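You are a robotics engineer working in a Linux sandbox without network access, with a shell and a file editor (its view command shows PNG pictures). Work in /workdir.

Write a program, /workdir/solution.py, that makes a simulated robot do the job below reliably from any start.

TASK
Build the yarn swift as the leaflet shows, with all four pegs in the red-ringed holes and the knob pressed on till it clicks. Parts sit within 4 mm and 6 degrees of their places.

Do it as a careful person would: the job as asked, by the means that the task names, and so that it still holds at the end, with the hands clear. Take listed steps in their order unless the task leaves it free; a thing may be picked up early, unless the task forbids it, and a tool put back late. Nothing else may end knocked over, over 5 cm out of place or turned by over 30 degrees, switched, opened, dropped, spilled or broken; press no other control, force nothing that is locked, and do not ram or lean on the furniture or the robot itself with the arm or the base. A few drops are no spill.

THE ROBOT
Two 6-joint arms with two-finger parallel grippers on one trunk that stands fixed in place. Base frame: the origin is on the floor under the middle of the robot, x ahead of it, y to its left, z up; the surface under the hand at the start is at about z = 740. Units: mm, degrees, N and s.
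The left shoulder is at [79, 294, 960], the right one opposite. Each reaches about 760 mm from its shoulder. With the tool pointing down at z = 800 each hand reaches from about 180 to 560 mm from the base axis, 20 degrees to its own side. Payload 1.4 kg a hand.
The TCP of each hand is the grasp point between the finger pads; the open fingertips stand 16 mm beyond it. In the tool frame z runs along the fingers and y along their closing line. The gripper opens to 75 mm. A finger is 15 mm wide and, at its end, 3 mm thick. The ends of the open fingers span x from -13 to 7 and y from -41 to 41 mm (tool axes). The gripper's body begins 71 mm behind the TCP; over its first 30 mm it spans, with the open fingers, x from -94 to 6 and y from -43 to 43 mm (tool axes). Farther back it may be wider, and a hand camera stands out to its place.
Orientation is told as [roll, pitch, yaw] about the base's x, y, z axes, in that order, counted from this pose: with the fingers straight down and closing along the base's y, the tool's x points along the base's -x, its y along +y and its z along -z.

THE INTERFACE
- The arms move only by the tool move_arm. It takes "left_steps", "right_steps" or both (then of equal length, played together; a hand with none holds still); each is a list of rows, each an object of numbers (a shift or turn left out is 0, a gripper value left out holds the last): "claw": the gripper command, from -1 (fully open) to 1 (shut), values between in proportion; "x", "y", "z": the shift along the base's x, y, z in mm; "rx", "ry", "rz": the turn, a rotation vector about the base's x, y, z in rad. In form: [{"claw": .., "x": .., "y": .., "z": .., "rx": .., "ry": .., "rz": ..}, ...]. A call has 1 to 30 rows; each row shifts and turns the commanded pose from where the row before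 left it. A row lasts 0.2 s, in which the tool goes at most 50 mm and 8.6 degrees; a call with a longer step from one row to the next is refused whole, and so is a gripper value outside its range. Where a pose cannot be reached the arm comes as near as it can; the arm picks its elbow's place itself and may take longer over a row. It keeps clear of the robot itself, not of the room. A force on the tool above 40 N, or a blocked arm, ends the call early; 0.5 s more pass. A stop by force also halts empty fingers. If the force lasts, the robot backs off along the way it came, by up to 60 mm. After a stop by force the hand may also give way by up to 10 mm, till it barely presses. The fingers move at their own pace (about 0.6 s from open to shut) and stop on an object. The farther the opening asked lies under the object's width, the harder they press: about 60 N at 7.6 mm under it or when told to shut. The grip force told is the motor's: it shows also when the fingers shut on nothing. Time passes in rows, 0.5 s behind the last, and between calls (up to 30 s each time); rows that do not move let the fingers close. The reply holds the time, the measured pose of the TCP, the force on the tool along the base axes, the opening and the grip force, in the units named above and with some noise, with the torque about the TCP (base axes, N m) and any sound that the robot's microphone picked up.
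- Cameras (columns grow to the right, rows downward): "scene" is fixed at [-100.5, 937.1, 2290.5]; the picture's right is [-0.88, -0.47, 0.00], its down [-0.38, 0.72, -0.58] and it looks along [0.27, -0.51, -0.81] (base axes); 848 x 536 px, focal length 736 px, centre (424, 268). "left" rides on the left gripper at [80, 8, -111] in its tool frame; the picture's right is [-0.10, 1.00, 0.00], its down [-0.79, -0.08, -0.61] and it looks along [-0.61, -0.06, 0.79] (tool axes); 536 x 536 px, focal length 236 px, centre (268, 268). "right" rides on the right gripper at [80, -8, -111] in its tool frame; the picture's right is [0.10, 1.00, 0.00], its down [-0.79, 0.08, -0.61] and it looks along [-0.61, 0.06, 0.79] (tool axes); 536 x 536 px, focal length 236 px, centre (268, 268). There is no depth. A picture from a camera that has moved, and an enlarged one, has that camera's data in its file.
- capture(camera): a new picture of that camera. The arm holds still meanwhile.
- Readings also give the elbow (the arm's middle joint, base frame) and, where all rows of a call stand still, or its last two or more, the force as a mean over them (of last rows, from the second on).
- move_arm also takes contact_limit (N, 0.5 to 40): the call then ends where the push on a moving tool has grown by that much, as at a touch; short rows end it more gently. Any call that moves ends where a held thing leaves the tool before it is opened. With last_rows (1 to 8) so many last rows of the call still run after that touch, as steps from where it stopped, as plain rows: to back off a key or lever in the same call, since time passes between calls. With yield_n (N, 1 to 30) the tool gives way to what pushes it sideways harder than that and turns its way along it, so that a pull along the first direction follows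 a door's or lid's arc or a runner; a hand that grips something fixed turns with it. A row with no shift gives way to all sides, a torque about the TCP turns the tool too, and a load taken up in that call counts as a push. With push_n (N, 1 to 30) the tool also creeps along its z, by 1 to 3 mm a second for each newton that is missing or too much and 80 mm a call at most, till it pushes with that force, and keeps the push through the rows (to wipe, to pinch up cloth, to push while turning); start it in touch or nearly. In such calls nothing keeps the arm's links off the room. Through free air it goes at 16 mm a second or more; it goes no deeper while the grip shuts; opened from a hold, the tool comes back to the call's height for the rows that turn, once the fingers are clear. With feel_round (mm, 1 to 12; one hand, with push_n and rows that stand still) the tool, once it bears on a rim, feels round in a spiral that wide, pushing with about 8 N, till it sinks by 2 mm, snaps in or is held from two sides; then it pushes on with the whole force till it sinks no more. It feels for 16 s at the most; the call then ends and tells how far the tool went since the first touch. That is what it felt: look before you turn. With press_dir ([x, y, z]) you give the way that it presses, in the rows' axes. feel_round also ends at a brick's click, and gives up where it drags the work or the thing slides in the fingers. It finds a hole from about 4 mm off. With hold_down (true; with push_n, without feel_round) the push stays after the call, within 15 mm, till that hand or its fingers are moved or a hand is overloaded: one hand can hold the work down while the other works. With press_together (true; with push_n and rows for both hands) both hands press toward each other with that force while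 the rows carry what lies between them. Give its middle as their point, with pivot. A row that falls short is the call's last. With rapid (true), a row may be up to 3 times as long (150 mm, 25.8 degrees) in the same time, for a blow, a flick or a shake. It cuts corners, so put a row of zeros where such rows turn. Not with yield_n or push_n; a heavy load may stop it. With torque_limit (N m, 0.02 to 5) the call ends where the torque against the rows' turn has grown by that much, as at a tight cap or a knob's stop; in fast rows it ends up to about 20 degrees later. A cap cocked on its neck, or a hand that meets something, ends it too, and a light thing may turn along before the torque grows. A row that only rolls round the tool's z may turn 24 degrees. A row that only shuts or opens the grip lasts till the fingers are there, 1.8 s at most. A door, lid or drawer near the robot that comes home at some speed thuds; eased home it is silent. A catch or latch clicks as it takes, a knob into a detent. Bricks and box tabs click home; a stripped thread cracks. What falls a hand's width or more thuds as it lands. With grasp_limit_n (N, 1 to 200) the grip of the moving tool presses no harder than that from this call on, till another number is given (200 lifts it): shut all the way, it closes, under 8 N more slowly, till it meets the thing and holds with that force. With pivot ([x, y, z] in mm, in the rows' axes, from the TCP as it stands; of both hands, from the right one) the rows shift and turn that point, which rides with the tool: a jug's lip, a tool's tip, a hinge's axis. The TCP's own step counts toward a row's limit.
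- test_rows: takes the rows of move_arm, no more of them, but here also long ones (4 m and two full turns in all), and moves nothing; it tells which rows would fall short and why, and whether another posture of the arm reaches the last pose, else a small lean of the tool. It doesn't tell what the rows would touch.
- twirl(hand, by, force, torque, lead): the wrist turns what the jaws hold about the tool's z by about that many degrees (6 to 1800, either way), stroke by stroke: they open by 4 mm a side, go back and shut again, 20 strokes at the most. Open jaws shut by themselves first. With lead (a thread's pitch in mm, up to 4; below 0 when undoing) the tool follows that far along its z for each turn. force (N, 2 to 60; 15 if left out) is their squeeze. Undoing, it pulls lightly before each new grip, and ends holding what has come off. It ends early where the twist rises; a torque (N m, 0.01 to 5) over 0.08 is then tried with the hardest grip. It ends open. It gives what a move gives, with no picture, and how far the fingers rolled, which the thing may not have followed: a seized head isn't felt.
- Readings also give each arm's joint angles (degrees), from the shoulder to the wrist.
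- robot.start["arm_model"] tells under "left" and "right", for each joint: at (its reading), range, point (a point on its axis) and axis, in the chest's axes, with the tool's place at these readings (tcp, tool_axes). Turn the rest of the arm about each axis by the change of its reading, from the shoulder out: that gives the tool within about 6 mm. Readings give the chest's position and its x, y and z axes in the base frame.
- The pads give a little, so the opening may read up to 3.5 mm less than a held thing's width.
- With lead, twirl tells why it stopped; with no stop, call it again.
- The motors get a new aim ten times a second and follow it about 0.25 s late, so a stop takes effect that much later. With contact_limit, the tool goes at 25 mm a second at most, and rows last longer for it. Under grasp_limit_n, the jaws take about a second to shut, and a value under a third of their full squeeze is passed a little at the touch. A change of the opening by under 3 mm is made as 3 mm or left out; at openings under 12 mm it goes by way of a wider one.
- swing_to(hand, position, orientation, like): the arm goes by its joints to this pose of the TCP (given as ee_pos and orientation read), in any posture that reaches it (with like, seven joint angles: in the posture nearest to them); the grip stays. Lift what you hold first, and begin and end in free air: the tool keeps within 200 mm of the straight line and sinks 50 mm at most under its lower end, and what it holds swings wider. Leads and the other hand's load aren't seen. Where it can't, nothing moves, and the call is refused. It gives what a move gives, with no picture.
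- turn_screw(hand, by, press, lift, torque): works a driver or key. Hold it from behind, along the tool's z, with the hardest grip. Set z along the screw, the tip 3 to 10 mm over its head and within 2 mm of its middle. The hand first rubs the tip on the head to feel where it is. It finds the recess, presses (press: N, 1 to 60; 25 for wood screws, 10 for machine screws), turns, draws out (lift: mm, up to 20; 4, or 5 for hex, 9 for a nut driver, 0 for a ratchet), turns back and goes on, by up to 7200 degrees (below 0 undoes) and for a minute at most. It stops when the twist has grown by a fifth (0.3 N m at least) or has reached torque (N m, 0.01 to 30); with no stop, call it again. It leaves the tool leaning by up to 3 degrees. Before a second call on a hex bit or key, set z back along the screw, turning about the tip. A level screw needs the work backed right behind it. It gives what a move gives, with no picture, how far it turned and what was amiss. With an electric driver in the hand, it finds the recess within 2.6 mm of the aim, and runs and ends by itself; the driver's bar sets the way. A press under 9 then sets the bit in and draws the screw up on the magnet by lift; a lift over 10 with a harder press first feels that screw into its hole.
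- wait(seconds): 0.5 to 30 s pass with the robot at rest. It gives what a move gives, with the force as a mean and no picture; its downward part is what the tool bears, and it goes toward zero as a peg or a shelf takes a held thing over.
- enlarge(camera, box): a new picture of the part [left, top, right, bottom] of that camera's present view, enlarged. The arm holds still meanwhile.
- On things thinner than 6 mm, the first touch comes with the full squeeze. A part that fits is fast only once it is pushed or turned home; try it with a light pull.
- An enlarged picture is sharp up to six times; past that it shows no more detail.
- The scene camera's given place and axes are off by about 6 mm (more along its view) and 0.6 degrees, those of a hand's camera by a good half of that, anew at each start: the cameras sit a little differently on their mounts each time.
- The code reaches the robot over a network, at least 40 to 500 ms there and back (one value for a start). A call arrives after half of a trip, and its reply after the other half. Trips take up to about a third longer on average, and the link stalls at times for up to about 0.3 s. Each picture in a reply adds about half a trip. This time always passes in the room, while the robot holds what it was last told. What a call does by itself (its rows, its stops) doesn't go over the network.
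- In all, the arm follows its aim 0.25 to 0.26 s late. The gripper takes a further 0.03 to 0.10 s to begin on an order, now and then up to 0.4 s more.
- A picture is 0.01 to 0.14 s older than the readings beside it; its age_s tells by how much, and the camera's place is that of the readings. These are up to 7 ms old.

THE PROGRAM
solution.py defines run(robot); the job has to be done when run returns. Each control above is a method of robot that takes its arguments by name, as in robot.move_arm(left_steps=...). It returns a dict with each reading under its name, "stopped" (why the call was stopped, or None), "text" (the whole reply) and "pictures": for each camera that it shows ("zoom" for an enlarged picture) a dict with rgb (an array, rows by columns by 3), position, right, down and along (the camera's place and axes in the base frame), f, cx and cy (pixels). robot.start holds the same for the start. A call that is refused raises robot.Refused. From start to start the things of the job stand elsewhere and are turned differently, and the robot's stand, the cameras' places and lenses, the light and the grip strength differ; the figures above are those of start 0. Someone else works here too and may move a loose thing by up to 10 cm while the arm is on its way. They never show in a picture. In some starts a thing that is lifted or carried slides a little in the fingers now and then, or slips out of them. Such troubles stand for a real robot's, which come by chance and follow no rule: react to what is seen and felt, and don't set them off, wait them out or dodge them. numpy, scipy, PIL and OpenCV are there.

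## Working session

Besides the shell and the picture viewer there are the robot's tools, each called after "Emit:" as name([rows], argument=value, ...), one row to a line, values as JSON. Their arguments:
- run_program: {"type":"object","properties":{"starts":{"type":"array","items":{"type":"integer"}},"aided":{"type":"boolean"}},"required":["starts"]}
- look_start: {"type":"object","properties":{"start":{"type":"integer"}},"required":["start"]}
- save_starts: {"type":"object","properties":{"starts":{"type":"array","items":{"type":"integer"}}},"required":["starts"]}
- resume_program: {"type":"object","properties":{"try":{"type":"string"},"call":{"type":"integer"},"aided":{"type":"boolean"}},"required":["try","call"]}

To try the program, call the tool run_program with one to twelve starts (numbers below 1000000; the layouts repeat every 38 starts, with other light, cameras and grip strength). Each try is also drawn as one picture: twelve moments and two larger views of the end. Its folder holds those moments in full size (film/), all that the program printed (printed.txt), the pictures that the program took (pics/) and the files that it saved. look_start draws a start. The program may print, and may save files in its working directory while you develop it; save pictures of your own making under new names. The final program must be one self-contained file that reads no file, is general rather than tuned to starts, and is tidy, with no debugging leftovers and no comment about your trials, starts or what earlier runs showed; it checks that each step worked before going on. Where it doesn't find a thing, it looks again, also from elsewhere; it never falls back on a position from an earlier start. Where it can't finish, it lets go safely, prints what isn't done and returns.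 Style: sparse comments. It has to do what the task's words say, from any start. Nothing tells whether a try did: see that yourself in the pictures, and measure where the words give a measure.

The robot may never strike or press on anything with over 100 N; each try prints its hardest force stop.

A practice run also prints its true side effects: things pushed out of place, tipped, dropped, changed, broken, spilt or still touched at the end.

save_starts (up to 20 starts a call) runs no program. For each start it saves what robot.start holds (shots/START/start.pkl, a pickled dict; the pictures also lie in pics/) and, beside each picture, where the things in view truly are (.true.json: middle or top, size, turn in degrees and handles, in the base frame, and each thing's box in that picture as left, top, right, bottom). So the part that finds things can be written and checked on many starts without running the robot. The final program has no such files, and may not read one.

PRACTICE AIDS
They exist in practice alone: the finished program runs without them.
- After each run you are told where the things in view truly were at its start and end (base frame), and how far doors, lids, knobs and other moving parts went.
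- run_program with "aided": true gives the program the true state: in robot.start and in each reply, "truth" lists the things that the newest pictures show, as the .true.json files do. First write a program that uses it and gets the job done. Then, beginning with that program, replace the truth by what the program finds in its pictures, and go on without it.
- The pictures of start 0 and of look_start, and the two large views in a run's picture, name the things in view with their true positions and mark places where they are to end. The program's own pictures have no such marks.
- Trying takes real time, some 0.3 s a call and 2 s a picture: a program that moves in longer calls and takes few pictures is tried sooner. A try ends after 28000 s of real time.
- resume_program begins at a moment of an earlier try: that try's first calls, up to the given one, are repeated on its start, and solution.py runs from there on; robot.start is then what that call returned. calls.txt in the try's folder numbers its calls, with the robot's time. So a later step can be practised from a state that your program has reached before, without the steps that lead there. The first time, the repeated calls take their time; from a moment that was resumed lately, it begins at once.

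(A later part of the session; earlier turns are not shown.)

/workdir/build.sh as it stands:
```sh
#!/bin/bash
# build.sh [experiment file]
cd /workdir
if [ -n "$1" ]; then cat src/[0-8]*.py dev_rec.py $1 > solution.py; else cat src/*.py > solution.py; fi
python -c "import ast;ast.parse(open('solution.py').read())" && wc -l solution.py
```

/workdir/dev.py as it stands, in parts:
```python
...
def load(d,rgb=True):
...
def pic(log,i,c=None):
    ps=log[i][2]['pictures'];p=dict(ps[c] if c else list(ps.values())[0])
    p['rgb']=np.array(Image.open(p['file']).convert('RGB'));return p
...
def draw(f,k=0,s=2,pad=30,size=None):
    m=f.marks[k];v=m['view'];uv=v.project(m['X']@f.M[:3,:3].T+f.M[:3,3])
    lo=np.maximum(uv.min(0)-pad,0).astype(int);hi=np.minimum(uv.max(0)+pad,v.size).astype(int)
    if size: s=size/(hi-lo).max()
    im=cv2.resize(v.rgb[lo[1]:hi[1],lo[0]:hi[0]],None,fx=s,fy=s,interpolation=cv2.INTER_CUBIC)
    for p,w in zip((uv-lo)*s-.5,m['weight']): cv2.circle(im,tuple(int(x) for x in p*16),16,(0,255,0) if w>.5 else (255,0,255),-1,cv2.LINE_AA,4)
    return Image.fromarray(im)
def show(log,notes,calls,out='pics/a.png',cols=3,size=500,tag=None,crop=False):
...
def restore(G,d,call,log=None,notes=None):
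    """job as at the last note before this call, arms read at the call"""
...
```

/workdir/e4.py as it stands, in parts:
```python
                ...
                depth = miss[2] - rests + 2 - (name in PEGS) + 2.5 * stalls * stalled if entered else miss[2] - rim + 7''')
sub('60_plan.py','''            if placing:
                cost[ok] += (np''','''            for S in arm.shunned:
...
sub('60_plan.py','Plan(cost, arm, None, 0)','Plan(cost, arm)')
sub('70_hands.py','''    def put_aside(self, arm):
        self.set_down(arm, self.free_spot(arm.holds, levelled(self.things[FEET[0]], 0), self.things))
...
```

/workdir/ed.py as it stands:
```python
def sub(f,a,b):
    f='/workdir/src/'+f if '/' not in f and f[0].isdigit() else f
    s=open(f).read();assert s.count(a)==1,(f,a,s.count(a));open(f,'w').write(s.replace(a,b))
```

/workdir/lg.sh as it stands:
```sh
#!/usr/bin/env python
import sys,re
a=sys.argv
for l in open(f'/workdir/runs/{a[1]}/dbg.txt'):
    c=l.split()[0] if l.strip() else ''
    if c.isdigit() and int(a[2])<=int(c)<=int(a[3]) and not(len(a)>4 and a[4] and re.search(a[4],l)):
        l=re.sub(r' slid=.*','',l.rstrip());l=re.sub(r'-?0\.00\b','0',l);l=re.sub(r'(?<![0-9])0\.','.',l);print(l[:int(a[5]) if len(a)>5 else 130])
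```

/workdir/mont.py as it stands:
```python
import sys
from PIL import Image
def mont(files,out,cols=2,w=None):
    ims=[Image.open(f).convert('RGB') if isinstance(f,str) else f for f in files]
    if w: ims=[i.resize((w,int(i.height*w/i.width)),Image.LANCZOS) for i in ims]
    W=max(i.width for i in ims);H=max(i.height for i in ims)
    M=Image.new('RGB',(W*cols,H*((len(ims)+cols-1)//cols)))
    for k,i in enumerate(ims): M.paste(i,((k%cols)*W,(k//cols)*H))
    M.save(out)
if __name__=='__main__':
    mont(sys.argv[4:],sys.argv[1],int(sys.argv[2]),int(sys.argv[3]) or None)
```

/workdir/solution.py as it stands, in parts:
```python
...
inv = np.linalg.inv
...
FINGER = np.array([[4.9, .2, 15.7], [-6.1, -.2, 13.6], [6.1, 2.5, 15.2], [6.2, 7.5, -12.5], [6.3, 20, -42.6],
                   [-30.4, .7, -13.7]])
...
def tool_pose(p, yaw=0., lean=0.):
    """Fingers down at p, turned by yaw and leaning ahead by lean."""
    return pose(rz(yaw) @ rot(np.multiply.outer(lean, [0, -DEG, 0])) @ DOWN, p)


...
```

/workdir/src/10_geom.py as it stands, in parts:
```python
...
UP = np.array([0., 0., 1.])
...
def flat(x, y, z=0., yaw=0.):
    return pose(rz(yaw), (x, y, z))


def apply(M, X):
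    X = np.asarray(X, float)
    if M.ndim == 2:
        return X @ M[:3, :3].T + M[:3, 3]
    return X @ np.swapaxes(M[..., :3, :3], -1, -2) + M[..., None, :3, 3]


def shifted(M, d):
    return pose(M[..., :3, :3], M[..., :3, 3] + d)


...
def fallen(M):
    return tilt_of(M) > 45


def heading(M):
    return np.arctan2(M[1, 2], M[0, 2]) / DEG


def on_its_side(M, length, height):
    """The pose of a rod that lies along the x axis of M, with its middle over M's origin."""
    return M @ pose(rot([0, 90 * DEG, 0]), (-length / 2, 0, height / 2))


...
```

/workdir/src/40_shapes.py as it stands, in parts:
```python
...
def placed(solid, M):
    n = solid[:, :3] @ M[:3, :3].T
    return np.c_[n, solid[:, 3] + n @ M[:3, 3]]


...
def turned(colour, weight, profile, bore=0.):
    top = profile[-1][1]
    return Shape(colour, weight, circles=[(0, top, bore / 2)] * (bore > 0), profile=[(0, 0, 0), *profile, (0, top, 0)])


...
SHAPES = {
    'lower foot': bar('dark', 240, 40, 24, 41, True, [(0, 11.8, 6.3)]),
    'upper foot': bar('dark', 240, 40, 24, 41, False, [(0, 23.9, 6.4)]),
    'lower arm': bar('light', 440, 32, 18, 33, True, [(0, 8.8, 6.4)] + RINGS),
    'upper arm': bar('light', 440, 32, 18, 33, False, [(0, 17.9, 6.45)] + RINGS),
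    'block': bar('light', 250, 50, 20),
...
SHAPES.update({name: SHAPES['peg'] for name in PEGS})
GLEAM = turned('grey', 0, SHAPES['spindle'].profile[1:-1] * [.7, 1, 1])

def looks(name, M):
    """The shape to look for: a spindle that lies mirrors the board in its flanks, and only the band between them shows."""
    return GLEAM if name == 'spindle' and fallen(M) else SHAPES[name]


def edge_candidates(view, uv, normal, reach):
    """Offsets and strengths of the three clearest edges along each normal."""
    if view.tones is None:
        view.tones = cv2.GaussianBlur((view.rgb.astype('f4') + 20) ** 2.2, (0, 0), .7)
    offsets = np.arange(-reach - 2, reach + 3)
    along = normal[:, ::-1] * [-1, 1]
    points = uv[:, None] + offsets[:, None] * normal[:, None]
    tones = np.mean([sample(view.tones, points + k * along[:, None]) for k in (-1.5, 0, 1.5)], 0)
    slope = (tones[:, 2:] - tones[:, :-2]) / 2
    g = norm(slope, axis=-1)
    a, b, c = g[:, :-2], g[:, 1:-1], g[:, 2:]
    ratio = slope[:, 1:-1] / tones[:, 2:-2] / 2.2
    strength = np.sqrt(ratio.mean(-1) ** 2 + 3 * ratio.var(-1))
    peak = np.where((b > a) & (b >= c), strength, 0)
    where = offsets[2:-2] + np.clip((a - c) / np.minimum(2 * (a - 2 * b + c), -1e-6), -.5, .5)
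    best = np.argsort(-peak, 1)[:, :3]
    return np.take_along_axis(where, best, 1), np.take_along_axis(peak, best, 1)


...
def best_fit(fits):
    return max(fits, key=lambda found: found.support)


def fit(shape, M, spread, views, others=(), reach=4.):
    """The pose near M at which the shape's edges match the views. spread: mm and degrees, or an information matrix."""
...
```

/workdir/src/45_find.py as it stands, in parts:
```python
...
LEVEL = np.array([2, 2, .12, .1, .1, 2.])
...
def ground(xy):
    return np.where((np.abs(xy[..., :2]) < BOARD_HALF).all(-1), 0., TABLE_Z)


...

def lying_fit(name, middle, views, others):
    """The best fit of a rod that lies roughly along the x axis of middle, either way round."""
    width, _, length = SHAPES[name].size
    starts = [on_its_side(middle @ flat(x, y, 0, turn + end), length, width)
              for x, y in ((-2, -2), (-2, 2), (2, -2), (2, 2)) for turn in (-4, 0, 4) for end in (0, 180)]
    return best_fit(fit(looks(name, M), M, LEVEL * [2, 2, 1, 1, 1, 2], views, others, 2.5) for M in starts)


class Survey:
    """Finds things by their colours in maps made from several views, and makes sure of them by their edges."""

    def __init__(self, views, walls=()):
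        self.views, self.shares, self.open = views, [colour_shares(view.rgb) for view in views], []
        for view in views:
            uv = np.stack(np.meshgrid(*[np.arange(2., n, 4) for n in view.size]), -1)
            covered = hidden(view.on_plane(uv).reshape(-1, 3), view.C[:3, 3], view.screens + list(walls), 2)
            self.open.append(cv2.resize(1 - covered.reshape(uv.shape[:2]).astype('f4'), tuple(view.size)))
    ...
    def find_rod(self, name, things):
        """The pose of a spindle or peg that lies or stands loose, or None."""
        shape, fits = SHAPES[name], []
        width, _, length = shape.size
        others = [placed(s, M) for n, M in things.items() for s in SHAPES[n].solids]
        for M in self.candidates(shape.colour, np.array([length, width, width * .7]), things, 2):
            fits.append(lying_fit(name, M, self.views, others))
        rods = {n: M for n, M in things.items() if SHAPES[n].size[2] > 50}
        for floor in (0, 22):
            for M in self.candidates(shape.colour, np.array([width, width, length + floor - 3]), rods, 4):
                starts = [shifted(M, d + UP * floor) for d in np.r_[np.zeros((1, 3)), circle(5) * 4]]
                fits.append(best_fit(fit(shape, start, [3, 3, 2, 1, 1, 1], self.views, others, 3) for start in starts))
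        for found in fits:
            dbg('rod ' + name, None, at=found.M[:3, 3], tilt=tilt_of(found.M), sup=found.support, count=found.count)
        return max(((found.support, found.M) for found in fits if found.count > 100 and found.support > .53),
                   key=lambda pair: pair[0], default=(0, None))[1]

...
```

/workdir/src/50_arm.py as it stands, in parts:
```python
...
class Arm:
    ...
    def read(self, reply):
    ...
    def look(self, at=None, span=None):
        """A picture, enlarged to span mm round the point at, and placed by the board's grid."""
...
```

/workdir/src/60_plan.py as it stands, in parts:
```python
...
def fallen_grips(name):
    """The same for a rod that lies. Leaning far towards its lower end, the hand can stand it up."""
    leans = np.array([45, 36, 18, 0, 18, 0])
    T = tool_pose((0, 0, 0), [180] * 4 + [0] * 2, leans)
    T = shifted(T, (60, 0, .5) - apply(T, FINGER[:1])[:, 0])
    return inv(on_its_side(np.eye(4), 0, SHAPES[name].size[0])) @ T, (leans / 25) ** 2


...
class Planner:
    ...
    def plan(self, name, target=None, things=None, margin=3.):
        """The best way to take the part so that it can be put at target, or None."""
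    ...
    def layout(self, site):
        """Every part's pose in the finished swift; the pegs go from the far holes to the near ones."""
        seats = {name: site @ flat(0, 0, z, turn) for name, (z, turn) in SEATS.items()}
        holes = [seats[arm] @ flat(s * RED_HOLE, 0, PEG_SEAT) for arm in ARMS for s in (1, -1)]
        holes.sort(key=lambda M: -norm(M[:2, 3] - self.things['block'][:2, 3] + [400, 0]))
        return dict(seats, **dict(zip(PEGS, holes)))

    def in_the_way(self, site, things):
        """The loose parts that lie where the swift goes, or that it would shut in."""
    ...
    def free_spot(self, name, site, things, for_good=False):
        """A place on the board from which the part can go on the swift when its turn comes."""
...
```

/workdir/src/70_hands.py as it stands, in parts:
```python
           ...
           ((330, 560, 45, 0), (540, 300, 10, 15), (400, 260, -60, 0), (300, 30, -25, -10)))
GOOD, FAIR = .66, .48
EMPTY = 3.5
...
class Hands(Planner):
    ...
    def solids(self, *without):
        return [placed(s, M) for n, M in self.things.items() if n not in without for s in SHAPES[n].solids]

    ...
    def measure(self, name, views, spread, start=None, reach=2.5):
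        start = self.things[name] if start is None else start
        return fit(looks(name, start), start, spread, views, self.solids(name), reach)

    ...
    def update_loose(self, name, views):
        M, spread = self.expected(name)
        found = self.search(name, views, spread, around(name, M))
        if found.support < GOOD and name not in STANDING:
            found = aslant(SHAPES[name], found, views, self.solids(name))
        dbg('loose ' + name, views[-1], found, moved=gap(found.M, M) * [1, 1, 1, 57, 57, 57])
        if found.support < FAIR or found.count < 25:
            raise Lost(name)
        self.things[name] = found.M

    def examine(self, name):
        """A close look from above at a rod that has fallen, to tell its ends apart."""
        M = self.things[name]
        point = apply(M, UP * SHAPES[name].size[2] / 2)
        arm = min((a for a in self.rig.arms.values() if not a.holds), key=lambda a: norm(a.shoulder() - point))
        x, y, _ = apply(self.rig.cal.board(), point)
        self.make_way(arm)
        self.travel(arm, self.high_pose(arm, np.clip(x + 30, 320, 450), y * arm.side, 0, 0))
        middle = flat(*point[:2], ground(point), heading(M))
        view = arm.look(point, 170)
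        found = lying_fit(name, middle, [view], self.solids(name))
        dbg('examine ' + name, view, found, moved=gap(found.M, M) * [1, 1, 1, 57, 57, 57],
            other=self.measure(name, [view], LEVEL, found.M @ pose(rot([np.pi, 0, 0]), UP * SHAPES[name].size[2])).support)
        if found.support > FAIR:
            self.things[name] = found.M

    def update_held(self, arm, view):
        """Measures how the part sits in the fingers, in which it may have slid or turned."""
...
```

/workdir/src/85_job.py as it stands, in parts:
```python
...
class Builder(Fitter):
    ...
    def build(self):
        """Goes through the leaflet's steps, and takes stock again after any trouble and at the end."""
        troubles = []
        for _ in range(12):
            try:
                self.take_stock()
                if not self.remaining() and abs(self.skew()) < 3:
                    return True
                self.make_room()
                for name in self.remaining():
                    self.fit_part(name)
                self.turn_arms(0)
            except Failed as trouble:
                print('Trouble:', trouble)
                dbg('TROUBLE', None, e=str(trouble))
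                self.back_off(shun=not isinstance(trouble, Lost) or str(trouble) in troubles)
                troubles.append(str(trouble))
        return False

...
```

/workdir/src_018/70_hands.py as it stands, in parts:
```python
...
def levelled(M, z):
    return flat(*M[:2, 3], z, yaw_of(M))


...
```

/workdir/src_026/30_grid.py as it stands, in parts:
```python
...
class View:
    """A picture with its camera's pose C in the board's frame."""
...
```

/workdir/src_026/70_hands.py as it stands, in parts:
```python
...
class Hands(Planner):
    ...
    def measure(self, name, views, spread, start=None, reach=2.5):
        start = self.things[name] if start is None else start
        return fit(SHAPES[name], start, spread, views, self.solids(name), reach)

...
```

Emit:
run_program(starts=[1,3,5,11], aided=true)

```text
start 1: the program ran to its end; ended at 583 s after 254 calls; force stops 0; side effects: none; picture: runs/027_start1/film.png
truly, at the start (base frame, mm): lower swift foot middle [533.0, 19.0, 758.0], turned -112.0 degrees; upper swift foot middle [382.0, 385.0, 758.0], turned -86.0 degrees; swift spindle middle [451.0, -280.0, 795.0], turned -90.0 degrees; swift riser middle [379.0, 173.0, 761.0], turned -113.0 degrees; bearing ring middle [248.0, 249.0, 750.0], turned 99.0 degrees; lower swift arm middle [301.0, 268.0, 755.0], turned -90.0 degrees; upper swift arm middle [287.0, -297.0, 755.0], turned 80.0 degrees; swift peg middle [451.0, -180.0, 805.0], turned -90.0 degrees; swift peg middle [451.0, -230.0, 805.0], turned -90.0 degrees; swift peg middle [451.0, -330.0, 805.0], turned -90.0 degrees; swift peg middle [451.0, -380.0, 805.0], turned -90.0 degrees; swift knob middle [487.0, 188.0, 757.0], turned 97.0 degrees; peg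 block middle [451.0, -280.0, 756.0], turned -90.0 degrees; blue project board middle [431.0, 30.0, 743.0], turned -90.0 degrees
truly, at the end (base frame, mm): lower swift foot middle [384.0, -15.0, 758.0], turned -86.0 degrees; upper swift foot middle [384.0, -15.0, 758.0], turned 4.0 degrees; swift spindle middle [453.0, -50.0, 752.0], turned 72.0 degrees; swift riser middle [379.0, 173.0, 761.0], turned -113.0 degrees; bearing ring middle [248.0, 249.0, 750.0], turned 99.0 degrees; lower swift arm middle [301.0, 268.0, 755.0], turned -90.0 degrees; upper swift arm middle [287.0, -297.0, 755.0], turned 80.0 degrees; swift peg middle [451.0, -180.0, 805.0], turned -90.0 degrees; swift peg middle [451.0, -230.0, 805.0], turned -90.0 degrees; swift peg middle [451.0, -330.0, 805.0], turned -90.0 degrees; swift peg middle [451.0, -380.0, 805.0], turned -90.0 degrees; swift knob middle [487.0, 188.0, 757.0], turned 97.0 degrees; blue project board middle [431.0, 30.0, 743.0], turned -90.0 degrees; peg block middle [451.0, -280.0, 756.0], turned -90.0 degrees; swift leaflet middle [766.0, 55.0, 873.0], turned -88.0 degrees
drop from [  -0. -171.   29.]
Trouble: dropped on purpose
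Trouble: no free place for the spindle
Trouble: no free place for the spindle
Trouble: no free place for the spindle
Trouble: no free place for the spindle
Trouble: no free place for the spindle
calls 255 time 582.5 cpu 118

start 3: the program ran to its end; ended at 659 s after 327 calls; force stops 0; side effects: none; picture: runs/027_start3/film.png
truly, at the start (base frame, mm): lower swift foot middle [519.0, -4.0, 758.0], turned 91.0 degrees; upper swift foot middle [565.0, 296.0, 758.0], turned -177.0 degrees; swift spindle middle [501.0, -280.0, 795.0], turned -90.0 degrees; swift riser middle [611.0, 434.0, 761.0], turned 167.0 degrees; bearing ring middle [512.0, 352.0, 750.0], turned -179.0 degrees; lower swift arm middle [329.0, 257.0, 755.0], turned -88.0 degrees; upper swift arm middle [351.0, -208.0, 755.0], turned -90.0 degrees; swift peg middle [501.0, -180.0, 805.0], turned -90.0 degrees; swift peg middle [501.0, -230.0, 805.0], turned -90.0 degrees; swift peg middle [501.0, -330.0, 805.0], turned -90.0 degrees; swift peg middle [501.0, -380.0, 805.0], turned -90.0 degrees; swift knob middle [574.0, 495.0, 757.0], turned -128.0 degrees; blue project board middle [481.0, 30.0, 743.0], turned -90.0 degrees; peg block middle [501.0, -280.0, 756.0], turned -90.0 degrees
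truly, at the end (base frame, mm): lower swift foot middle [416.0, -58.0, 758.0], turned 145.0 degrees; upper swift foot middle [416.0, -58.0, 758.0], turned 55.0 degrees; swift spindle middle [350.0, -270.0, 752.0], turned -150.0 degrees; swift riser middle [611.0, 434.0, 761.0], turned 167.0 degrees; bearing ring middle [512.0, 352.0, 750.0], turned -179.0 degrees; lower swift arm middle [368.0, 290.0, 755.0], turned 123.0 degrees; upper swift arm middle [370.0, -389.0, 755.0], turned 135.0 degrees; swift peg middle [501.0, -180.0, 805.0], turned -90.0 degrees; swift peg middle [501.0, -230.0, 805.0], turned -90.0 degrees; swift peg middle [501.0, -330.0, 805.0], turned -90.0 degrees; swift peg middle [501.0, -380.0, 805.0], turned -90.0 degrees; swift knob middle [574.0, 495.0, 757.0], turned -128.0 degrees; peg block middle [501.0, -280.0, 756.0], turned -90.0 degrees; blue project board middle [481.0, 30.0, 743.0], turned -90.0 degrees
Trouble: the right arm stopped short: stopped in row 8 (right hand): the held thing left the tool; the commanded pose is now the measured one
drop from [ -79. -280.   27.]
Trouble: dropped on purpose
Trouble: the left arm stopped short: stopped in row 4 (left hand): the held thing left the tool; the commanded pose is now the measured one
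Trouble: the spindle is not where it was
Trouble: the spindle is not where it was
Trouble: the spindle is not where it was
calls 328 time 658.6 cpu 147

start 5: the program ran to its end; ended at 538 s after 259 calls; force stops 0; side effects: none; picture: runs/027_start5/film.png
truly, at the start (base frame, mm): lower swift foot middle [471.0, -70.0, 758.0], turned -90.0 degrees; upper swift foot middle [551.0, 364.0, 758.0], turned 86.0 degrees; swift spindle middle [451.0, -380.0, 795.0], turned -90.0 degrees; swift riser middle [542.0, 1.0, 761.0], turned -174.0 degrees; bearing ring middle [527.0, 202.0, 750.0], turned -36.0 degrees; lower swift arm middle [301.0, 168.0, 755.0], turned -90.0 degrees; upper swift arm middle [358.0, -215.0, 755.0], turned 87.0 degrees; swift peg middle [451.0, -280.0, 805.0], turned -90.0 degrees; swift peg middle [451.0, -330.0, 805.0], turned -90.0 degrees; swift peg middle [451.0, -430.0, 805.0], turned -90.0 degrees; swift peg middle [451.0, -480.0, 805.0], turned -90.0 degrees; swift knob middle [358.0, 304.0, 757.0], turned 76.0 degrees; peg block middle [451.0, -380.0, 756.0], turned -90.0 degrees; blue project board middle [431.0, -70.0, 743.0], turned -90.0 degrees
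truly, at the end (base frame, mm): lower swift foot middle [404.0, -79.0, 758.0], turned -75.0 degrees; upper swift foot middle [404.0, -79.0, 758.0], turned 15.0 degrees; swift spindle middle [339.0, -242.0, 752.0], turned -3.0 degrees; swift riser middle [542.0, 1.0, 761.0], turned -174.0 degrees; bearing ring middle [527.0, 202.0, 750.0], turned -36.0 degrees; lower swift arm middle [301.0, 168.0, 755.0], turned -90.0 degrees; upper swift arm middle [340.0, -409.0, 755.0], turned -78.0 degrees; swift peg middle [451.0, -280.0, 805.0], turned -89.0 degrees; swift peg middle [451.0, -330.0, 805.0], turned -90.0 degrees; swift peg middle [451.0, -430.0, 805.0], turned -90.0 degrees; swift peg middle [451.0, -480.0, 805.0], turned -90.0 degrees; swift knob middle [358.0, 304.0, 757.0], turned 76.0 degrees; peg block middle [451.0, -380.0, 756.0], turned -90.0 degrees; blue project board middle [431.0, -70.0, 743.0], turned -90.0 degrees
drop from [   3. -207.   29.]
Trouble: dropped on purpose
Trouble: no hand can take the spindle
Trouble: the spindle is not where it was
Trouble: no hand can take the spindle
Trouble: the spindle is not where it was
Trouble: no hand can take the spindle
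calls 260 time 538.3 cpu 113

start 11: the program ran to its end; ended at 585 s after 272 calls; force stops 0; side effects: none; picture: runs/027_start11/film.png
truly, at the start (base frame, mm): lower swift foot middle [352.0, 103.0, 758.0], turned -74.0 degrees; upper swift foot middle [361.0, 378.0, 758.0], turned -83.0 degrees; swift spindle middle [401.0, -330.0, 795.0], turned -90.0 degrees; swift riser middle [473.0, 342.0, 761.0], turned 131.0 degrees; bearing ring middle [448.0, 458.0, 750.0], turned 94.0 degrees; lower swift arm middle [251.0, 218.0, 755.0], turned -90.0 degrees; upper swift arm middle [282.0, -363.0, 755.0], turned 101.0 degrees; swift peg middle [401.0, -230.0, 805.0], turned -90.0 degrees; swift peg middle [401.0, -280.0, 805.0], turned -90.0 degrees; swift peg middle [401.0, -380.0, 805.0], turned -90.0 degrees; swift peg middle [401.0, -430.0, 805.0], turned -90.0 degrees; swift knob middle [476.0, 63.0, 757.0], turned 168.0 degrees; blue project board middle [381.0, -20.0, 743.0], turned -90.0 degrees; peg block middle [401.0, -330.0, 756.0], turned -90.0 degrees
truly, at the end (base frame, mm): lower swift foot middle [385.0, -16.0, 758.0], turned -75.0 degrees; upper swift foot middle [386.0, -16.0, 758.0], turned -165.0 degrees; swift spindle middle [315.0, -167.0, 752.0], turned -7.0 degrees; swift riser middle [473.0, 342.0, 761.0], turned 131.0 degrees; bearing ring middle [448.0, 458.0, 750.0], turned 94.0 degrees; lower swift arm middle [251.0, 218.0, 755.0], turned -90.0 degrees; upper swift arm middle [282.0, -363.0, 755.0], turned 101.0 degrees; swift peg middle [401.0, -230.0, 805.0], turned -90.0 degrees; swift peg middle [401.0, -280.0, 805.0], turned -90.0 degrees; swift peg middle [401.0, -380.0, 805.0], turned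 -90.0 degrees; swift peg middle [401.0, -430.0, 805.0], turned -90.0 degrees; swift knob middle [448.0, 260.0, 757.0], turned -132.0 degrees; blue project board middle [381.0, -20.0, 743.0], turned -90.0 degrees; peg block middle [401.0, -330.0, 756.0], turned -90.0 degrees; swift leaflet middle [733.0, -24.0, 873.0], turned -92.0 degrees
drop from [-59. -94.  26.]
Trouble: dropped on purpose
Trouble: the spindle is not where it was
Trouble: the spindle is not where it was
Trouble: the spindle is not where it was
Trouble: the spindle is not where it was
Trouble: the spindle is not where it was
calls 273 time 585.1 cpu 98
```

```bash
cd /workdir && for s in 1 3 5 11; do echo "== $s"; awk '/on purpose/{f=1} f' runs/027_start$s/dbg.txt | grep -E "examine|take|loose|over|at grip|shut|gripped|held|TROUBLE|SITE" | sed -E 's/-?0\.00\b/0/g' | cut -c1-125 | head -11; done
```

```text
== 1
123 TROUBLE e=dropped on purpose
150 examine spindle v150 sup 0.59/187 moved=[-0.27 -1.21 -0.09 -0.01 -0.03 -0.22] other=0.57
150 TROUBLE e=no free place for the spindle
175 examine spindle v175 sup 0.58/189 moved=[-0.21 -0.95 -0.08 -0.01 -0.03 0.02] other=0.55
175 TROUBLE e=no free place for the spindle
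200 examine spindle v200 sup 0.56/189 moved=[-0.26 -0.81 -0.08 -0.01 -0.04 0.11] other=0.57
200 TROUBLE e=no free place for the spindle
225 examine spindle v225 sup 0.57/183 moved=[0.19 -0.29 -0.06 -0.01 -0.02 -2.13] other=0.54
225 TROUBLE e=no free place for the spindle
250 examine spindle v250 sup 0.58/187 moved=[-0.22 -0.86 -0.09 -0.01 -0.03 0.28] other=0.57
250 TROUBLE e=no free place for the spindle
== 3
150 TROUBLE e=dropped on purpose
177 examine spindle v177 sup 0.63/167 moved=[0.79 0.87 -0.02 0 0 1.34] other=0.57
177 SITE at=[-64.31 -88.58] yaw=145.20 moves=['spindle', 'lower arm']
177 take spindle hand=right cost=2.67 roll=0
180 loose spindle v180 sup 0.57/208 moved=[-0.76 -0.47 0.01 0.02 0 -0.43]
180 over err=[0.23 1.96 31.16 0.11 -0.17 0.68]
183 loose spindle v183 sup 0.52/424 moved=[-0.05 0.02 0.03 0.04 0.01 -0.15]
183 at grip miss=[0.59 -0.46 0.30 0.02 0.04 -0.20]
184 shut opening=10.80
185 gripped v185 sup 0.49/196 moved=[-0.48 -0.44 0.05 -0.19 -0.05 0.09] grip=[-55.93 -0.23 9.60]
190 held spindle v190 sup 0.38/215 moved=[0.28 0.14 -0.04 0 0.48 0.06]
== 5
112 TROUBLE e=dropped on purpose
139 examine spindle v139 sup 0.49/164 moved=[4.69 88.81 -0.02 0 0.02 -177.37] other=0.47
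139 SITE at=[-27.00 -9.01] yaw=104.85 moves=[]
139 TROUBLE e=no hand can take the spindle
164 examine spindle v164 sup 0.50/157 moved=[-3.66 -88.46 0 0 -0.01 -178.28] other=0.48
164 SITE at=[-27.00 -9.01] yaw=104.85 moves=[]
164 take spindle hand=left cost=6.73 roll=0
169 loose spindle v169 sup 0.46/242 moved=[-1.13 -3.19 0.01 -0.03 0 -0.21]
169 TROUBLE e=the spindle is not where it was
197 examine spindle v197 sup 0.50/164 moved=[4.58 88.93 -0.02 0 0.03 -177.45] other=0.49
197 SITE at=[-27.00 -8.98] yaw=104.86 moves=[]
== 11
102 TROUBLE e=dropped on purpose
129 examine spindle v129 sup 0.52/157 moved=[-10.41 -88.22 0.03 0 0.03 -177.87] other=0.40
129 SITE at=[4.16 4.50] yaw=104.78 moves=[]
129 take spindle hand=left cost=3.44 roll=0
134 loose spindle v134 sup 0.44/255 moved=[-0.54 4.59 -0.01 0 0 -0.44]
134 TROUBLE e=the spindle is not where it was
162 examine spindle v162 sup 0.55/156 moved=[1.24 -0.29 0 0 0 0.76] other=0.47
162 SITE at=[4.18 4.48] yaw=104.77 moves=[]
162 take spindle hand=left cost=3.47 roll=0
167 loose spindle v167 sup 0.44/253 moved=[-1.00 3.36 -0.02 0 0 -0.71]
167 TROUBLE e=the spindle is not where it was
```

```bash
cd /workdir && python - <<'E'
from dev import *
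ims=[]
for d,cs in (('027_start1',[150]),('027_start3',[177,183,190]),('027_start5',[139,169]),('027_start11',[129,134])):
    log,notes=load('runs/'+d)
    for c in cs:
        show(log,notes,[c],out='pics/t.png',cols=1,size=370,crop=True);ims.append(Image.open('pics/t.png').copy())
mont(ims,'pics/a.png',4)
E
./lg.sh 027_start3 186 230 'survey|still|rest' 140 | head -14
```

```text
190 held spindle v190 sup .38/215 moved=[.28 .14 -.04 0 .48 .06]
191 lowered miss=[-2.19 -1.55 .34 -.30 .41 -.25]
195 loose spindle v195 sup .53/210 moved=[1.99 .45 .02 -.01 -.01 .06]
195 take lower arm hand=left cost=.68 roll=0
199 loose lower arm v199 sup .82/531 moved=[-.08 .13 .04 -.02 .01 -.01]
199 over err=[-.47 .70 33.30 -.38 .21 .16]
202 loose lower arm v202 sup .82/907 moved=[.01 .03 .08 -.01 .01 .01]
202 at grip miss=[1.00 -1.02 .18 .12 .04 .04]
203 shut opening=31.30
204 gripped v204 sup .82/327 moved=[-.56 .04 .05 .05 .16 -.07] grip=[32.07 .17 18.99]
206 !! text=left joints allow a turn about the tool's z of: [50.0, -190.0] | stopped in row 4 (left hand): the held thing left the tool; the
206 TROUBLE e=the left arm stopped short: stopped in row 4 (left hand): the held thing left the tool; the commanded pose is now the measured
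```

View /workdir/pics/a.png

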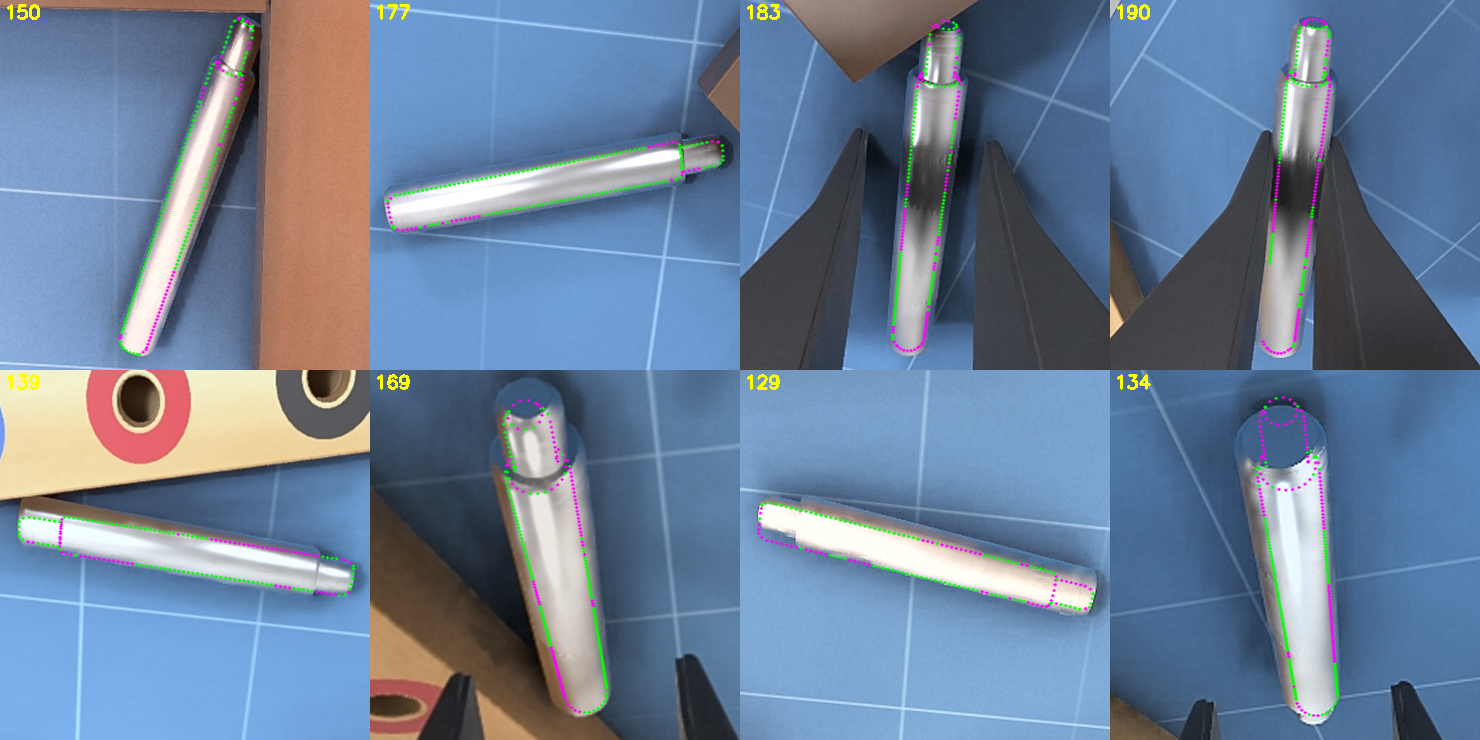

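```bash
cd /workdir && cat > t87.py <<'E'
from t81 import *
ims=[]
for d in ('027_start1','027_start3','027_start5','027_start11'):
    log,notes=load('runs/'+d);k=0
    for n in notes:
        if n['tag'] in('examine spindle','loose spindle') and fallen(n['M']) and k<4:
            k+=1;c,C,info,scr=n['view'];v=View(pic(log,c),C,'left');v.screens=scr;M=n['M'];mid=flat(*apply(M,UP*44.5)[:2],0,heading(M))
            others=[placed(s,m) for nm,m in n['things'].items() if nm!='spindle' for s in SHAPES[nm].solids]
            F=[best_fit(fit(SHAPES['spindle'],on_its_side(mid@flat(x,y,0,t+e),89,12),[4,4,.12,.1,.1,4],[v],others,2) for x in (-2,2) for y in (-2,0,2) for t in (-2,2)) for e in (0,180)]
            print(d,c,n['tag'][:5],'%.2f %.2f'%(F[0].support,F[1].support),apply(best_fit(F).M,UP*44.5)[:2].round(1),round(heading(best_fit(F).M)),info is not None)
            if k<3: ims.append(draw(best_fit(F),size=330,pad=12))
mont(ims,'pics/a.png',4)
E
python t87.py
```

```text
027_start1 150 exami 0.56 0.50 [ 21.5 -79.3] 163 True
027_start1 175 exami 0.58 0.49 [ 21.5 -79.3] 163 True
027_start1 200 exami 0.55 0.49 [ 21.6 -79.3] 163 True
027_start1 225 exami 0.54 0.48 [ 21.5 -79.3] 163 True
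027_start3 177 exami 0.59 0.51 [ -92.2 -233. ] 104 True
027_start3 180 loose 0.63 0.61 [ -92.2 -233. ] 104 True
027_start3 183 loose 0.69 0.67 [ -92.3 -232.1] 104 True
027_start3 195 loose 0.55 0.52 [-127.9 -301.6] 120 True
027_start5 139 exami 0.41 0.50 [ -91.9 -171.6] 87 True
027_start5 164 exami 0.51 0.42 [ -91.9 -171.6] 87 True
027_start5 169 loose 0.58 0.50 [ -91.9 -171.5] 87 True
027_start5 197 exami 0.44 0.50 [ -91.9 -171.7] 87 True
027_start11 129 exami 0.53 0.58 [ -65.9 -146.6] -97 True
027_start11 134 loose 0.49 0.59 [ -65.8 -146.7] -97 True
027_start11 162 exami 0.54 0.60 [ -65.9 -146.6] -97 True
027_start11 167 loose 0.48 0.62 [ -65.8 -146.7] -97 True
```

View /workdir/pics/a.png

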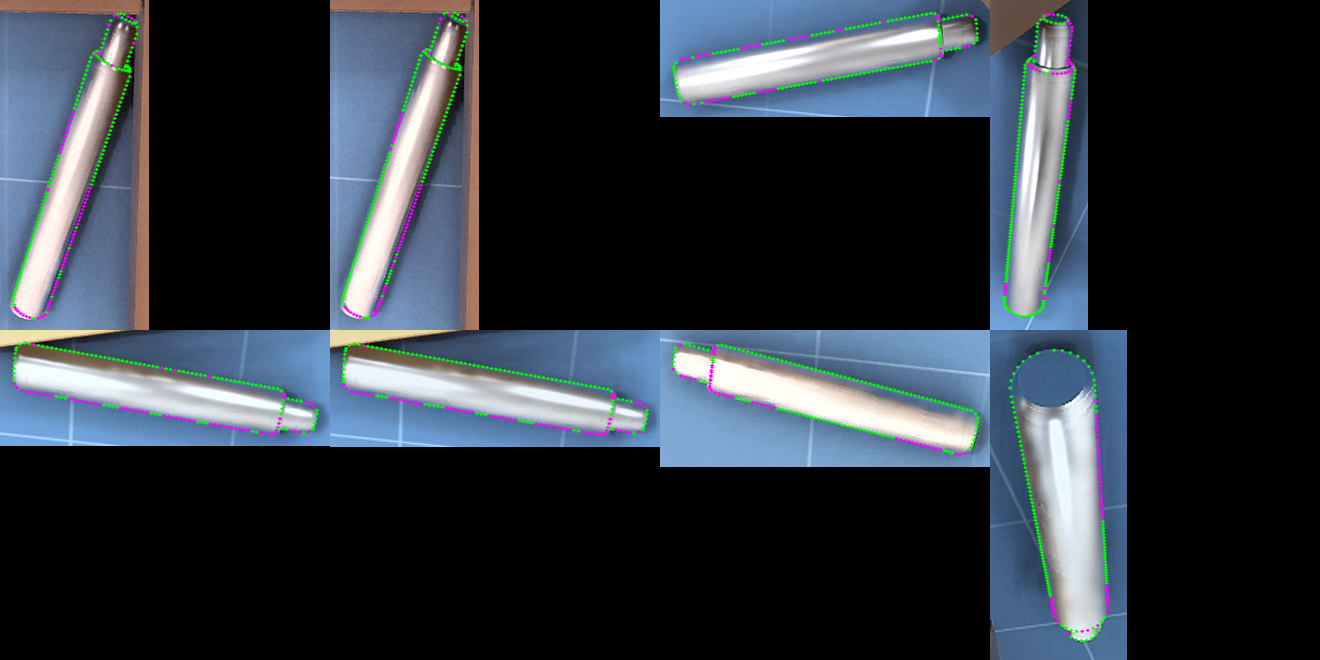

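```bash
cd /workdir && python - <<'E'
from ed import sub
s=open('src/40_shapes.py').read()
a=s.index('GLEAM = turned');b=s.index('def edge_candidates')
s=s[:a]+'''# A spindle that lies mirrors the board in its flanks, so that from afar only the band between them shows.
GLEAM = turned('grey', 0, SHAPES['spindle'].profile[1:-1] * [.7, 1, 1])


'''+s[b:]
open('src/40_shapes.py','w').write(s)
s=open('src/45_find.py').read()
a=s.index('def lying_fit');b=s.index('class Survey')
s=s[:a]+'''def lying_fit(shape, middle, views, others):
    """The best fit of a rod whose axis is roughly the x axis of middle, either way round."""
    starts = [on_its_side(middle @ flat(x, y, 0, turn + end), shape.size[2], 0)
              for x in (-2, 2) for y in (-2, 0, 2) for turn in (-3, 3) for end in (0, 180)]
    return best_fit(fit(shape, M, LEVEL * [2, 2, 1, 1, 1, 2], views, others, 2.3) for M in starts)


'''+s[b:]
s=s.replace("fits.append(lying_fit(name, M,","fits.append(lying_fit(GLEAM if name == 'spindle' else shape, shifted(M, UP * width / 2),")
open('src/45_find.py','w').write(s)
sub('70_hands.py',"return fit(looks(name, start), start, spread,","return fit(SHAPES[name], start, spread,")
sub('70_hands.py',"""        middle = flat(*point[:2], ground(point), heading(M))
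        view = arm.look(point, 170)
        found = lying_fit(name, middle, [view], self.solids(name))
""","""        view = arm.look(point, 170)
        found = lying_fit(SHAPES[name], flat(*point, heading(M)), [view], self.solids(name))
""")
sub('70_hands.py',"""        if found.support > FAIR:
            self.things[name] = found.M

    def update_held""","""        if found.support > FAINT:
            self.things[name] = found.M

    def update_held""")
sub('70_hands.py',"if found.support < FAIR or found.count < 25:","if found.support < (FAINT if fallen(M) else FAIR) or found.count < 25:")
sub('70_hands.py',"GOOD, FAIR = .66, .48","GOOD, FAIR, FAINT = .66, .48, .4")
E
cat > t88.py <<'E'
from t81 import *
for d,c in (('027_start1',151),('027_start5',165),('027_start3',178)):
    j=restore(G,d,c);site=levelled(j.things['lower foot'],0);seat=j.layout(site)['spindle'];t=time.time()
    p=j.plan('spindle');print(d,p and (p.arm.hand,p.cost),j.plan('spindle',seat),j.in_the_way(site,j.things))
    try: M=j.free_spot('spindle',site,j.things);print(M[:3,3],heading(M),heading(j.things['spindle']),time.time()-t)
    except Failed as e: print(e,time.time()-t)
E
python t88.py
```

```text
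027_start1 None None ['spindle']
no free place for the spindle 4.272089242935181
027_start5 ('right', np.float64(3.143112224484793)) <Plan object at 0x7f2cb1359fd0> []
[ 110.   -324.45    6.  ] 89.99999999998434 87.73598580961155 1.481320858001709
027_start3 ('right', np.float64(1.4584291062765025)) <Plan object at 0x7f2cb1749b00> ['spindle', 'lower arm']
[-107.78 -338.49    6.  ] 119.99999999999805 104.695372118243 0.9231984615325928
```

```bash
cd /workdir && python - <<'E'
from ed import sub
sub('60_plan.py','''    leans = np.array([45, 36, 18, 0, 18, 0])
    T = tool_pose((0, 0, 0), [180] * 4 + [0] * 2, leans)
    T = shifted(T, (60, 0, .5) - apply(T, FINGER[:1])[:, 0])
    return inv(on_its_side(np.eye(4), 0, SHAPES[name].size[0])) @ T, (leans / 25) ** 2
''','''    found, M = [], on_its_side(np.eye(4), 0, SHAPES[name].size[0])
    for (yaw, lean), x in itertools.product(((180, 45), (180, 36), (180, 18), (180, 0), (0, 18), (0, 0)), (60, 42, 24)):
        T = tool_pose((0, 0, 0), yaw, lean)
        found.append((inv(M) @ shifted(T, (x, 0, .5) - apply(T, FINGER[0])), (lean / 25) ** 2 + (60 - x) / 15))
    return [np.array(column) for column in zip(*found)]
''')
E
python t88.py;  ./build.sh ex12.py; sed -i 's/        for _ in range(12):$/        for _ in range(5):/' solution.py
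```

```text
027_start1 ('right', np.float64(4.504227989878284)) None ['spindle']
[ 110.   -344.45    6.  ] 89.99999999998434 162.26143927549379 2.5092098712921143
027_start5 ('right', np.float64(3.143112224484793)) <Plan object at 0x7fa57dd49b00> []
[ 110.   -324.45    6.  ] 89.99999999998434 87.73598580961155 2.164634943008423
027_start3 ('right', np.float64(1.4584291062765025)) <Plan object at 0x7fa57600e270> ['spindle', 'lower arm']
[-107.78 -338.49    6.  ] 119.99999999999805 104.695372118243 1.8731143474578857
2285 solution.py
```

Emit:
run_program(starts=[1,3,5,11], aided=true)

```text
start 1: the program ran to its end; ended at 383 s after 179 calls; force stops 0; side effects: none; picture: runs/028_start1/film.png
truly, at the start (base frame, mm): lower swift foot middle [533.0, 19.0, 758.0], turned -112.0 degrees; upper swift foot middle [382.0, 385.0, 758.0], turned -86.0 degrees; swift spindle middle [451.0, -280.0, 795.0], turned -90.0 degrees; swift riser middle [379.0, 173.0, 761.0], turned -113.0 degrees; bearing ring middle [248.0, 249.0, 750.0], turned 99.0 degrees; lower swift arm middle [301.0, 268.0, 755.0], turned -90.0 degrees; upper swift arm middle [287.0, -297.0, 755.0], turned 80.0 degrees; swift peg middle [451.0, -180.0, 805.0], turned -90.0 degrees; swift peg middle [451.0, -230.0, 805.0], turned -90.0 degrees; swift peg middle [451.0, -330.0, 805.0], turned -90.0 degrees; swift peg middle [451.0, -380.0, 805.0], turned -90.0 degrees; swift knob middle [487.0, 188.0, 757.0], turned 97.0 degrees; peg block middle [451.0, -280.0, 756.0], turned -90.0 degrees; blue project board middle [431.0, 30.0, 743.0], turned -90.0 degrees
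truly, at the end (base frame, mm): lower swift foot middle [384.0, -17.0, 758.0], turned -86.0 degrees; upper swift foot middle [384.0, -17.0, 758.0], turned 4.0 degrees; swift spindle middle [384.0, -17.0, 794.0], turned -30.0 degrees; swift riser middle [379.0, 173.0, 761.0], turned -113.0 degrees; bearing ring middle [248.0, 249.0, 750.0], turned 99.0 degrees; lower swift arm middle [301.0, 268.0, 755.0], turned -90.0 degrees; upper swift arm middle [287.0, -297.0, 755.0], turned 80.0 degrees; swift peg middle [451.0, -180.0, 805.0], turned -90.0 degrees; swift peg middle [451.0, -230.0, 805.0], turned -90.0 degrees; swift peg middle [451.0, -330.0, 805.0], turned -90.0 degrees; swift peg middle [451.0, -380.0, 805.0], turned -90.0 degrees; swift knob middle [487.0, 188.0, 757.0], turned 97.0 degrees; blue project board middle [431.0, 30.0, 743.0], turned -90.0 degrees; peg block middle [451.0, -280.0, 756.0], turned -90.0 degrees; swift leaflet middle [766.0, 55.0, 873.0], turned -88.0 degrees
drop from [ -18. -120.   30.]
Trouble: dropped on purpose
spindle is in
calls 180 time None cpu 77

start 3: the program ran to its end; ended at 470 s after 245 calls; force stops 0; side effects: none; picture: runs/028_start3/film.png
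truly, at the start (base frame, mm): lower swift foot middle [519.0, -4.0, 758.0], turned 91.0 degrees; upper swift foot middle [565.0, 296.0, 758.0], turned -177.0 degrees; swift spindle middle [501.0, -280.0, 795.0], turned -90.0 degrees; swift riser middle [611.0, 434.0, 761.0], turned 167.0 degrees; bearing ring middle [512.0, 352.0, 750.0], turned -179.0 degrees; lower swift arm middle [329.0, 257.0, 755.0], turned -88.0 degrees; upper swift arm middle [351.0, -208.0, 755.0], turned -90.0 degrees; swift peg middle [501.0, -180.0, 805.0], turned -90.0 degrees; swift peg middle [501.0, -230.0, 805.0], turned -90.0 degrees; swift peg middle [501.0, -330.0, 805.0], turned -90.0 degrees; swift peg middle [501.0, -380.0, 805.0], turned -90.0 degrees; swift knob middle [574.0, 495.0, 757.0], turned -128.0 degrees; blue project board middle [481.0, 30.0, 743.0], turned -90.0 degrees; peg block middle [501.0, -280.0, 756.0], turned -90.0 degrees
truly, at the end (base frame, mm): lower swift foot middle [416.0, -60.0, 758.0], turned 54.0 degrees; upper swift foot middle [416.0, -60.0, 758.0], turned 145.0 degrees; swift spindle middle [416.0, -60.0, 794.0], turned -107.0 degrees; swift riser middle [611.0, 434.0, 761.0], turned 167.0 degrees; bearing ring middle [512.0, 352.0, 750.0], turned -179.0 degrees; lower swift arm middle [368.0, 270.0, 755.0], turned -88.0 degrees; upper swift arm middle [370.0, -389.0, 755.0], turned 135.0 degrees; swift peg middle [501.0, -180.0, 805.0], turned -90.0 degrees; swift peg middle [501.0, -230.0, 805.0], turned -90.0 degrees; swift peg middle [501.0, -330.0, 805.0], turned -90.0 degrees; swift peg middle [501.0, -380.0, 805.0], turned -90.0 degrees; swift knob middle [574.0, 495.0, 757.0], turned -128.0 degrees; blue project board middle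 [481.0, 30.0, 743.0], turned -90.0 degrees; peg block middle [501.0, -280.0, 756.0], turned -90.0 degrees; swift leaflet middle [814.0, 92.0, 873.0], turned -87.0 degrees
drop from [ -73. -269.   27.]
Trouble: dropped on purpose
Trouble: the spindle is not where it was
spindle is in
calls 246 time None cpu 111

start 5: the program ran to its end; ended at 534 s after 227 calls; force stops 0; side effects: none; picture: runs/028_start5/film.png
truly, at the start (base frame, mm): lower swift foot middle [471.0, -70.0, 758.0], turned -90.0 degrees; upper swift foot middle [551.0, 364.0, 758.0], turned 86.0 degrees; swift spindle middle [451.0, -380.0, 795.0], turned -90.0 degrees; swift riser middle [542.0, 1.0, 761.0], turned -174.0 degrees; bearing ring middle [527.0, 202.0, 750.0], turned -36.0 degrees; lower swift arm middle [301.0, 168.0, 755.0], turned -90.0 degrees; upper swift arm middle [358.0, -215.0, 755.0], turned 87.0 degrees; swift peg middle [451.0, -280.0, 805.0], turned -90.0 degrees; swift peg middle [451.0, -330.0, 805.0], turned -90.0 degrees; swift peg middle [451.0, -430.0, 805.0], turned -90.0 degrees; swift peg middle [451.0, -480.0, 805.0], turned -90.0 degrees; swift knob middle [358.0, 304.0, 757.0], turned 76.0 degrees; peg block middle [451.0, -380.0, 756.0], turned -90.0 degrees; blue project board middle [431.0, -70.0, 743.0], turned -90.0 degrees
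truly, at the end (base frame, mm): lower swift foot middle [404.0, -80.0, 758.0], turned -75.0 degrees; upper swift foot middle [404.0, -79.0, 758.0], turned 15.0 degrees; swift spindle middle [394.0, -321.0, 763.0], turned -79.0 degrees; swift riser middle [542.0, 1.0, 761.0], turned -174.0 degrees; bearing ring middle [527.0, 202.0, 750.0], turned -36.0 degrees; lower swift arm middle [301.0, 168.0, 755.0], turned -90.0 degrees; upper swift arm middle [340.0, -409.0, 755.0], turned -78.0 degrees; swift peg middle [452.0, -280.0, 805.0], turned -90.0 degrees; swift peg middle [452.0, -330.0, 805.0], turned -90.0 degrees; swift peg middle [451.0, -430.0, 805.0], turned -90.0 degrees; swift peg middle [451.0, -480.0, 805.0], turned -90.0 degrees; swift knob middle [358.0, 304.0, 757.0], turned 76.0 degrees; peg block middle [451.0, -380.0, 756.0], turned -90.0 degrees
drop from [ -83. -236.   27.]
Trouble: dropped on purpose
Trouble: no hand can take the spindle
Trouble: no hand can take the spindle
Trouble: no hand can take the spindle
Trouble: cannot find the spindle
calls 228 time 534.4 cpu 164

start 11: the program ran to its end; ended at 355 s after 182 calls; force stops 0; side effects: none; picture: runs/028_start11/film.png
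truly, at the start (base frame, mm): lower swift foot middle [352.0, 103.0, 758.0], turned -74.0 degrees; upper swift foot middle [361.0, 378.0, 758.0], turned -83.0 degrees; swift spindle middle [401.0, -330.0, 795.0], turned -90.0 degrees; swift riser middle [473.0, 342.0, 761.0], turned 131.0 degrees; bearing ring middle [448.0, 458.0, 750.0], turned 94.0 degrees; lower swift arm middle [251.0, 218.0, 755.0], turned -90.0 degrees; upper swift arm middle [282.0, -363.0, 755.0], turned 101.0 degrees; swift peg middle [401.0, -230.0, 805.0], turned -90.0 degrees; swift peg middle [401.0, -280.0, 805.0], turned -90.0 degrees; swift peg middle [401.0, -380.0, 805.0], turned -90.0 degrees; swift peg middle [401.0, -430.0, 805.0], turned -90.0 degrees; swift knob middle [476.0, 63.0, 757.0], turned 168.0 degrees; blue project board middle [381.0, -20.0, 743.0], turned -90.0 degrees; peg block middle [401.0, -330.0, 756.0], turned -90.0 degrees
truly, at the end (base frame, mm): lower swift foot middle [387.0, -16.0, 758.0], turned -75.0 degrees; upper swift foot middle [387.0, -16.0, 758.0], turned -165.0 degrees; swift spindle middle [387.0, -16.0, 794.0], turned 2.0 degrees; swift riser middle [473.0, 342.0, 761.0], turned 131.0 degrees; lower swift arm middle [251.0, 218.0, 755.0], turned -90.0 degrees; upper swift arm middle [282.0, -363.0, 755.0], turned 101.0 degrees; swift peg middle [406.0, -231.0, 805.0], turned -92.0 degrees; swift peg middle [405.0, -281.0, 805.0], turned -92.0 degrees; swift peg middle [402.0, -381.0, 805.0], turned -92.0 degrees; swift peg middle [400.0, -431.0, 805.0], turned -92.0 degrees; swift knob middle [449.0, 260.0, 757.0], turned -132.0 degrees; blue project board middle [381.0, -20.0, 743.0], turned -90.0 degrees; peg block middle [403.0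, -331.0, 756.0], turned -92.0 degrees; swift leaflet middle [733.0, -24.0, 873.0], turned -92.0 degrees
drop from [ -45. -107.   28.]
Trouble: dropped on purpose
spindle is in
calls 183 time None cpu 74
```

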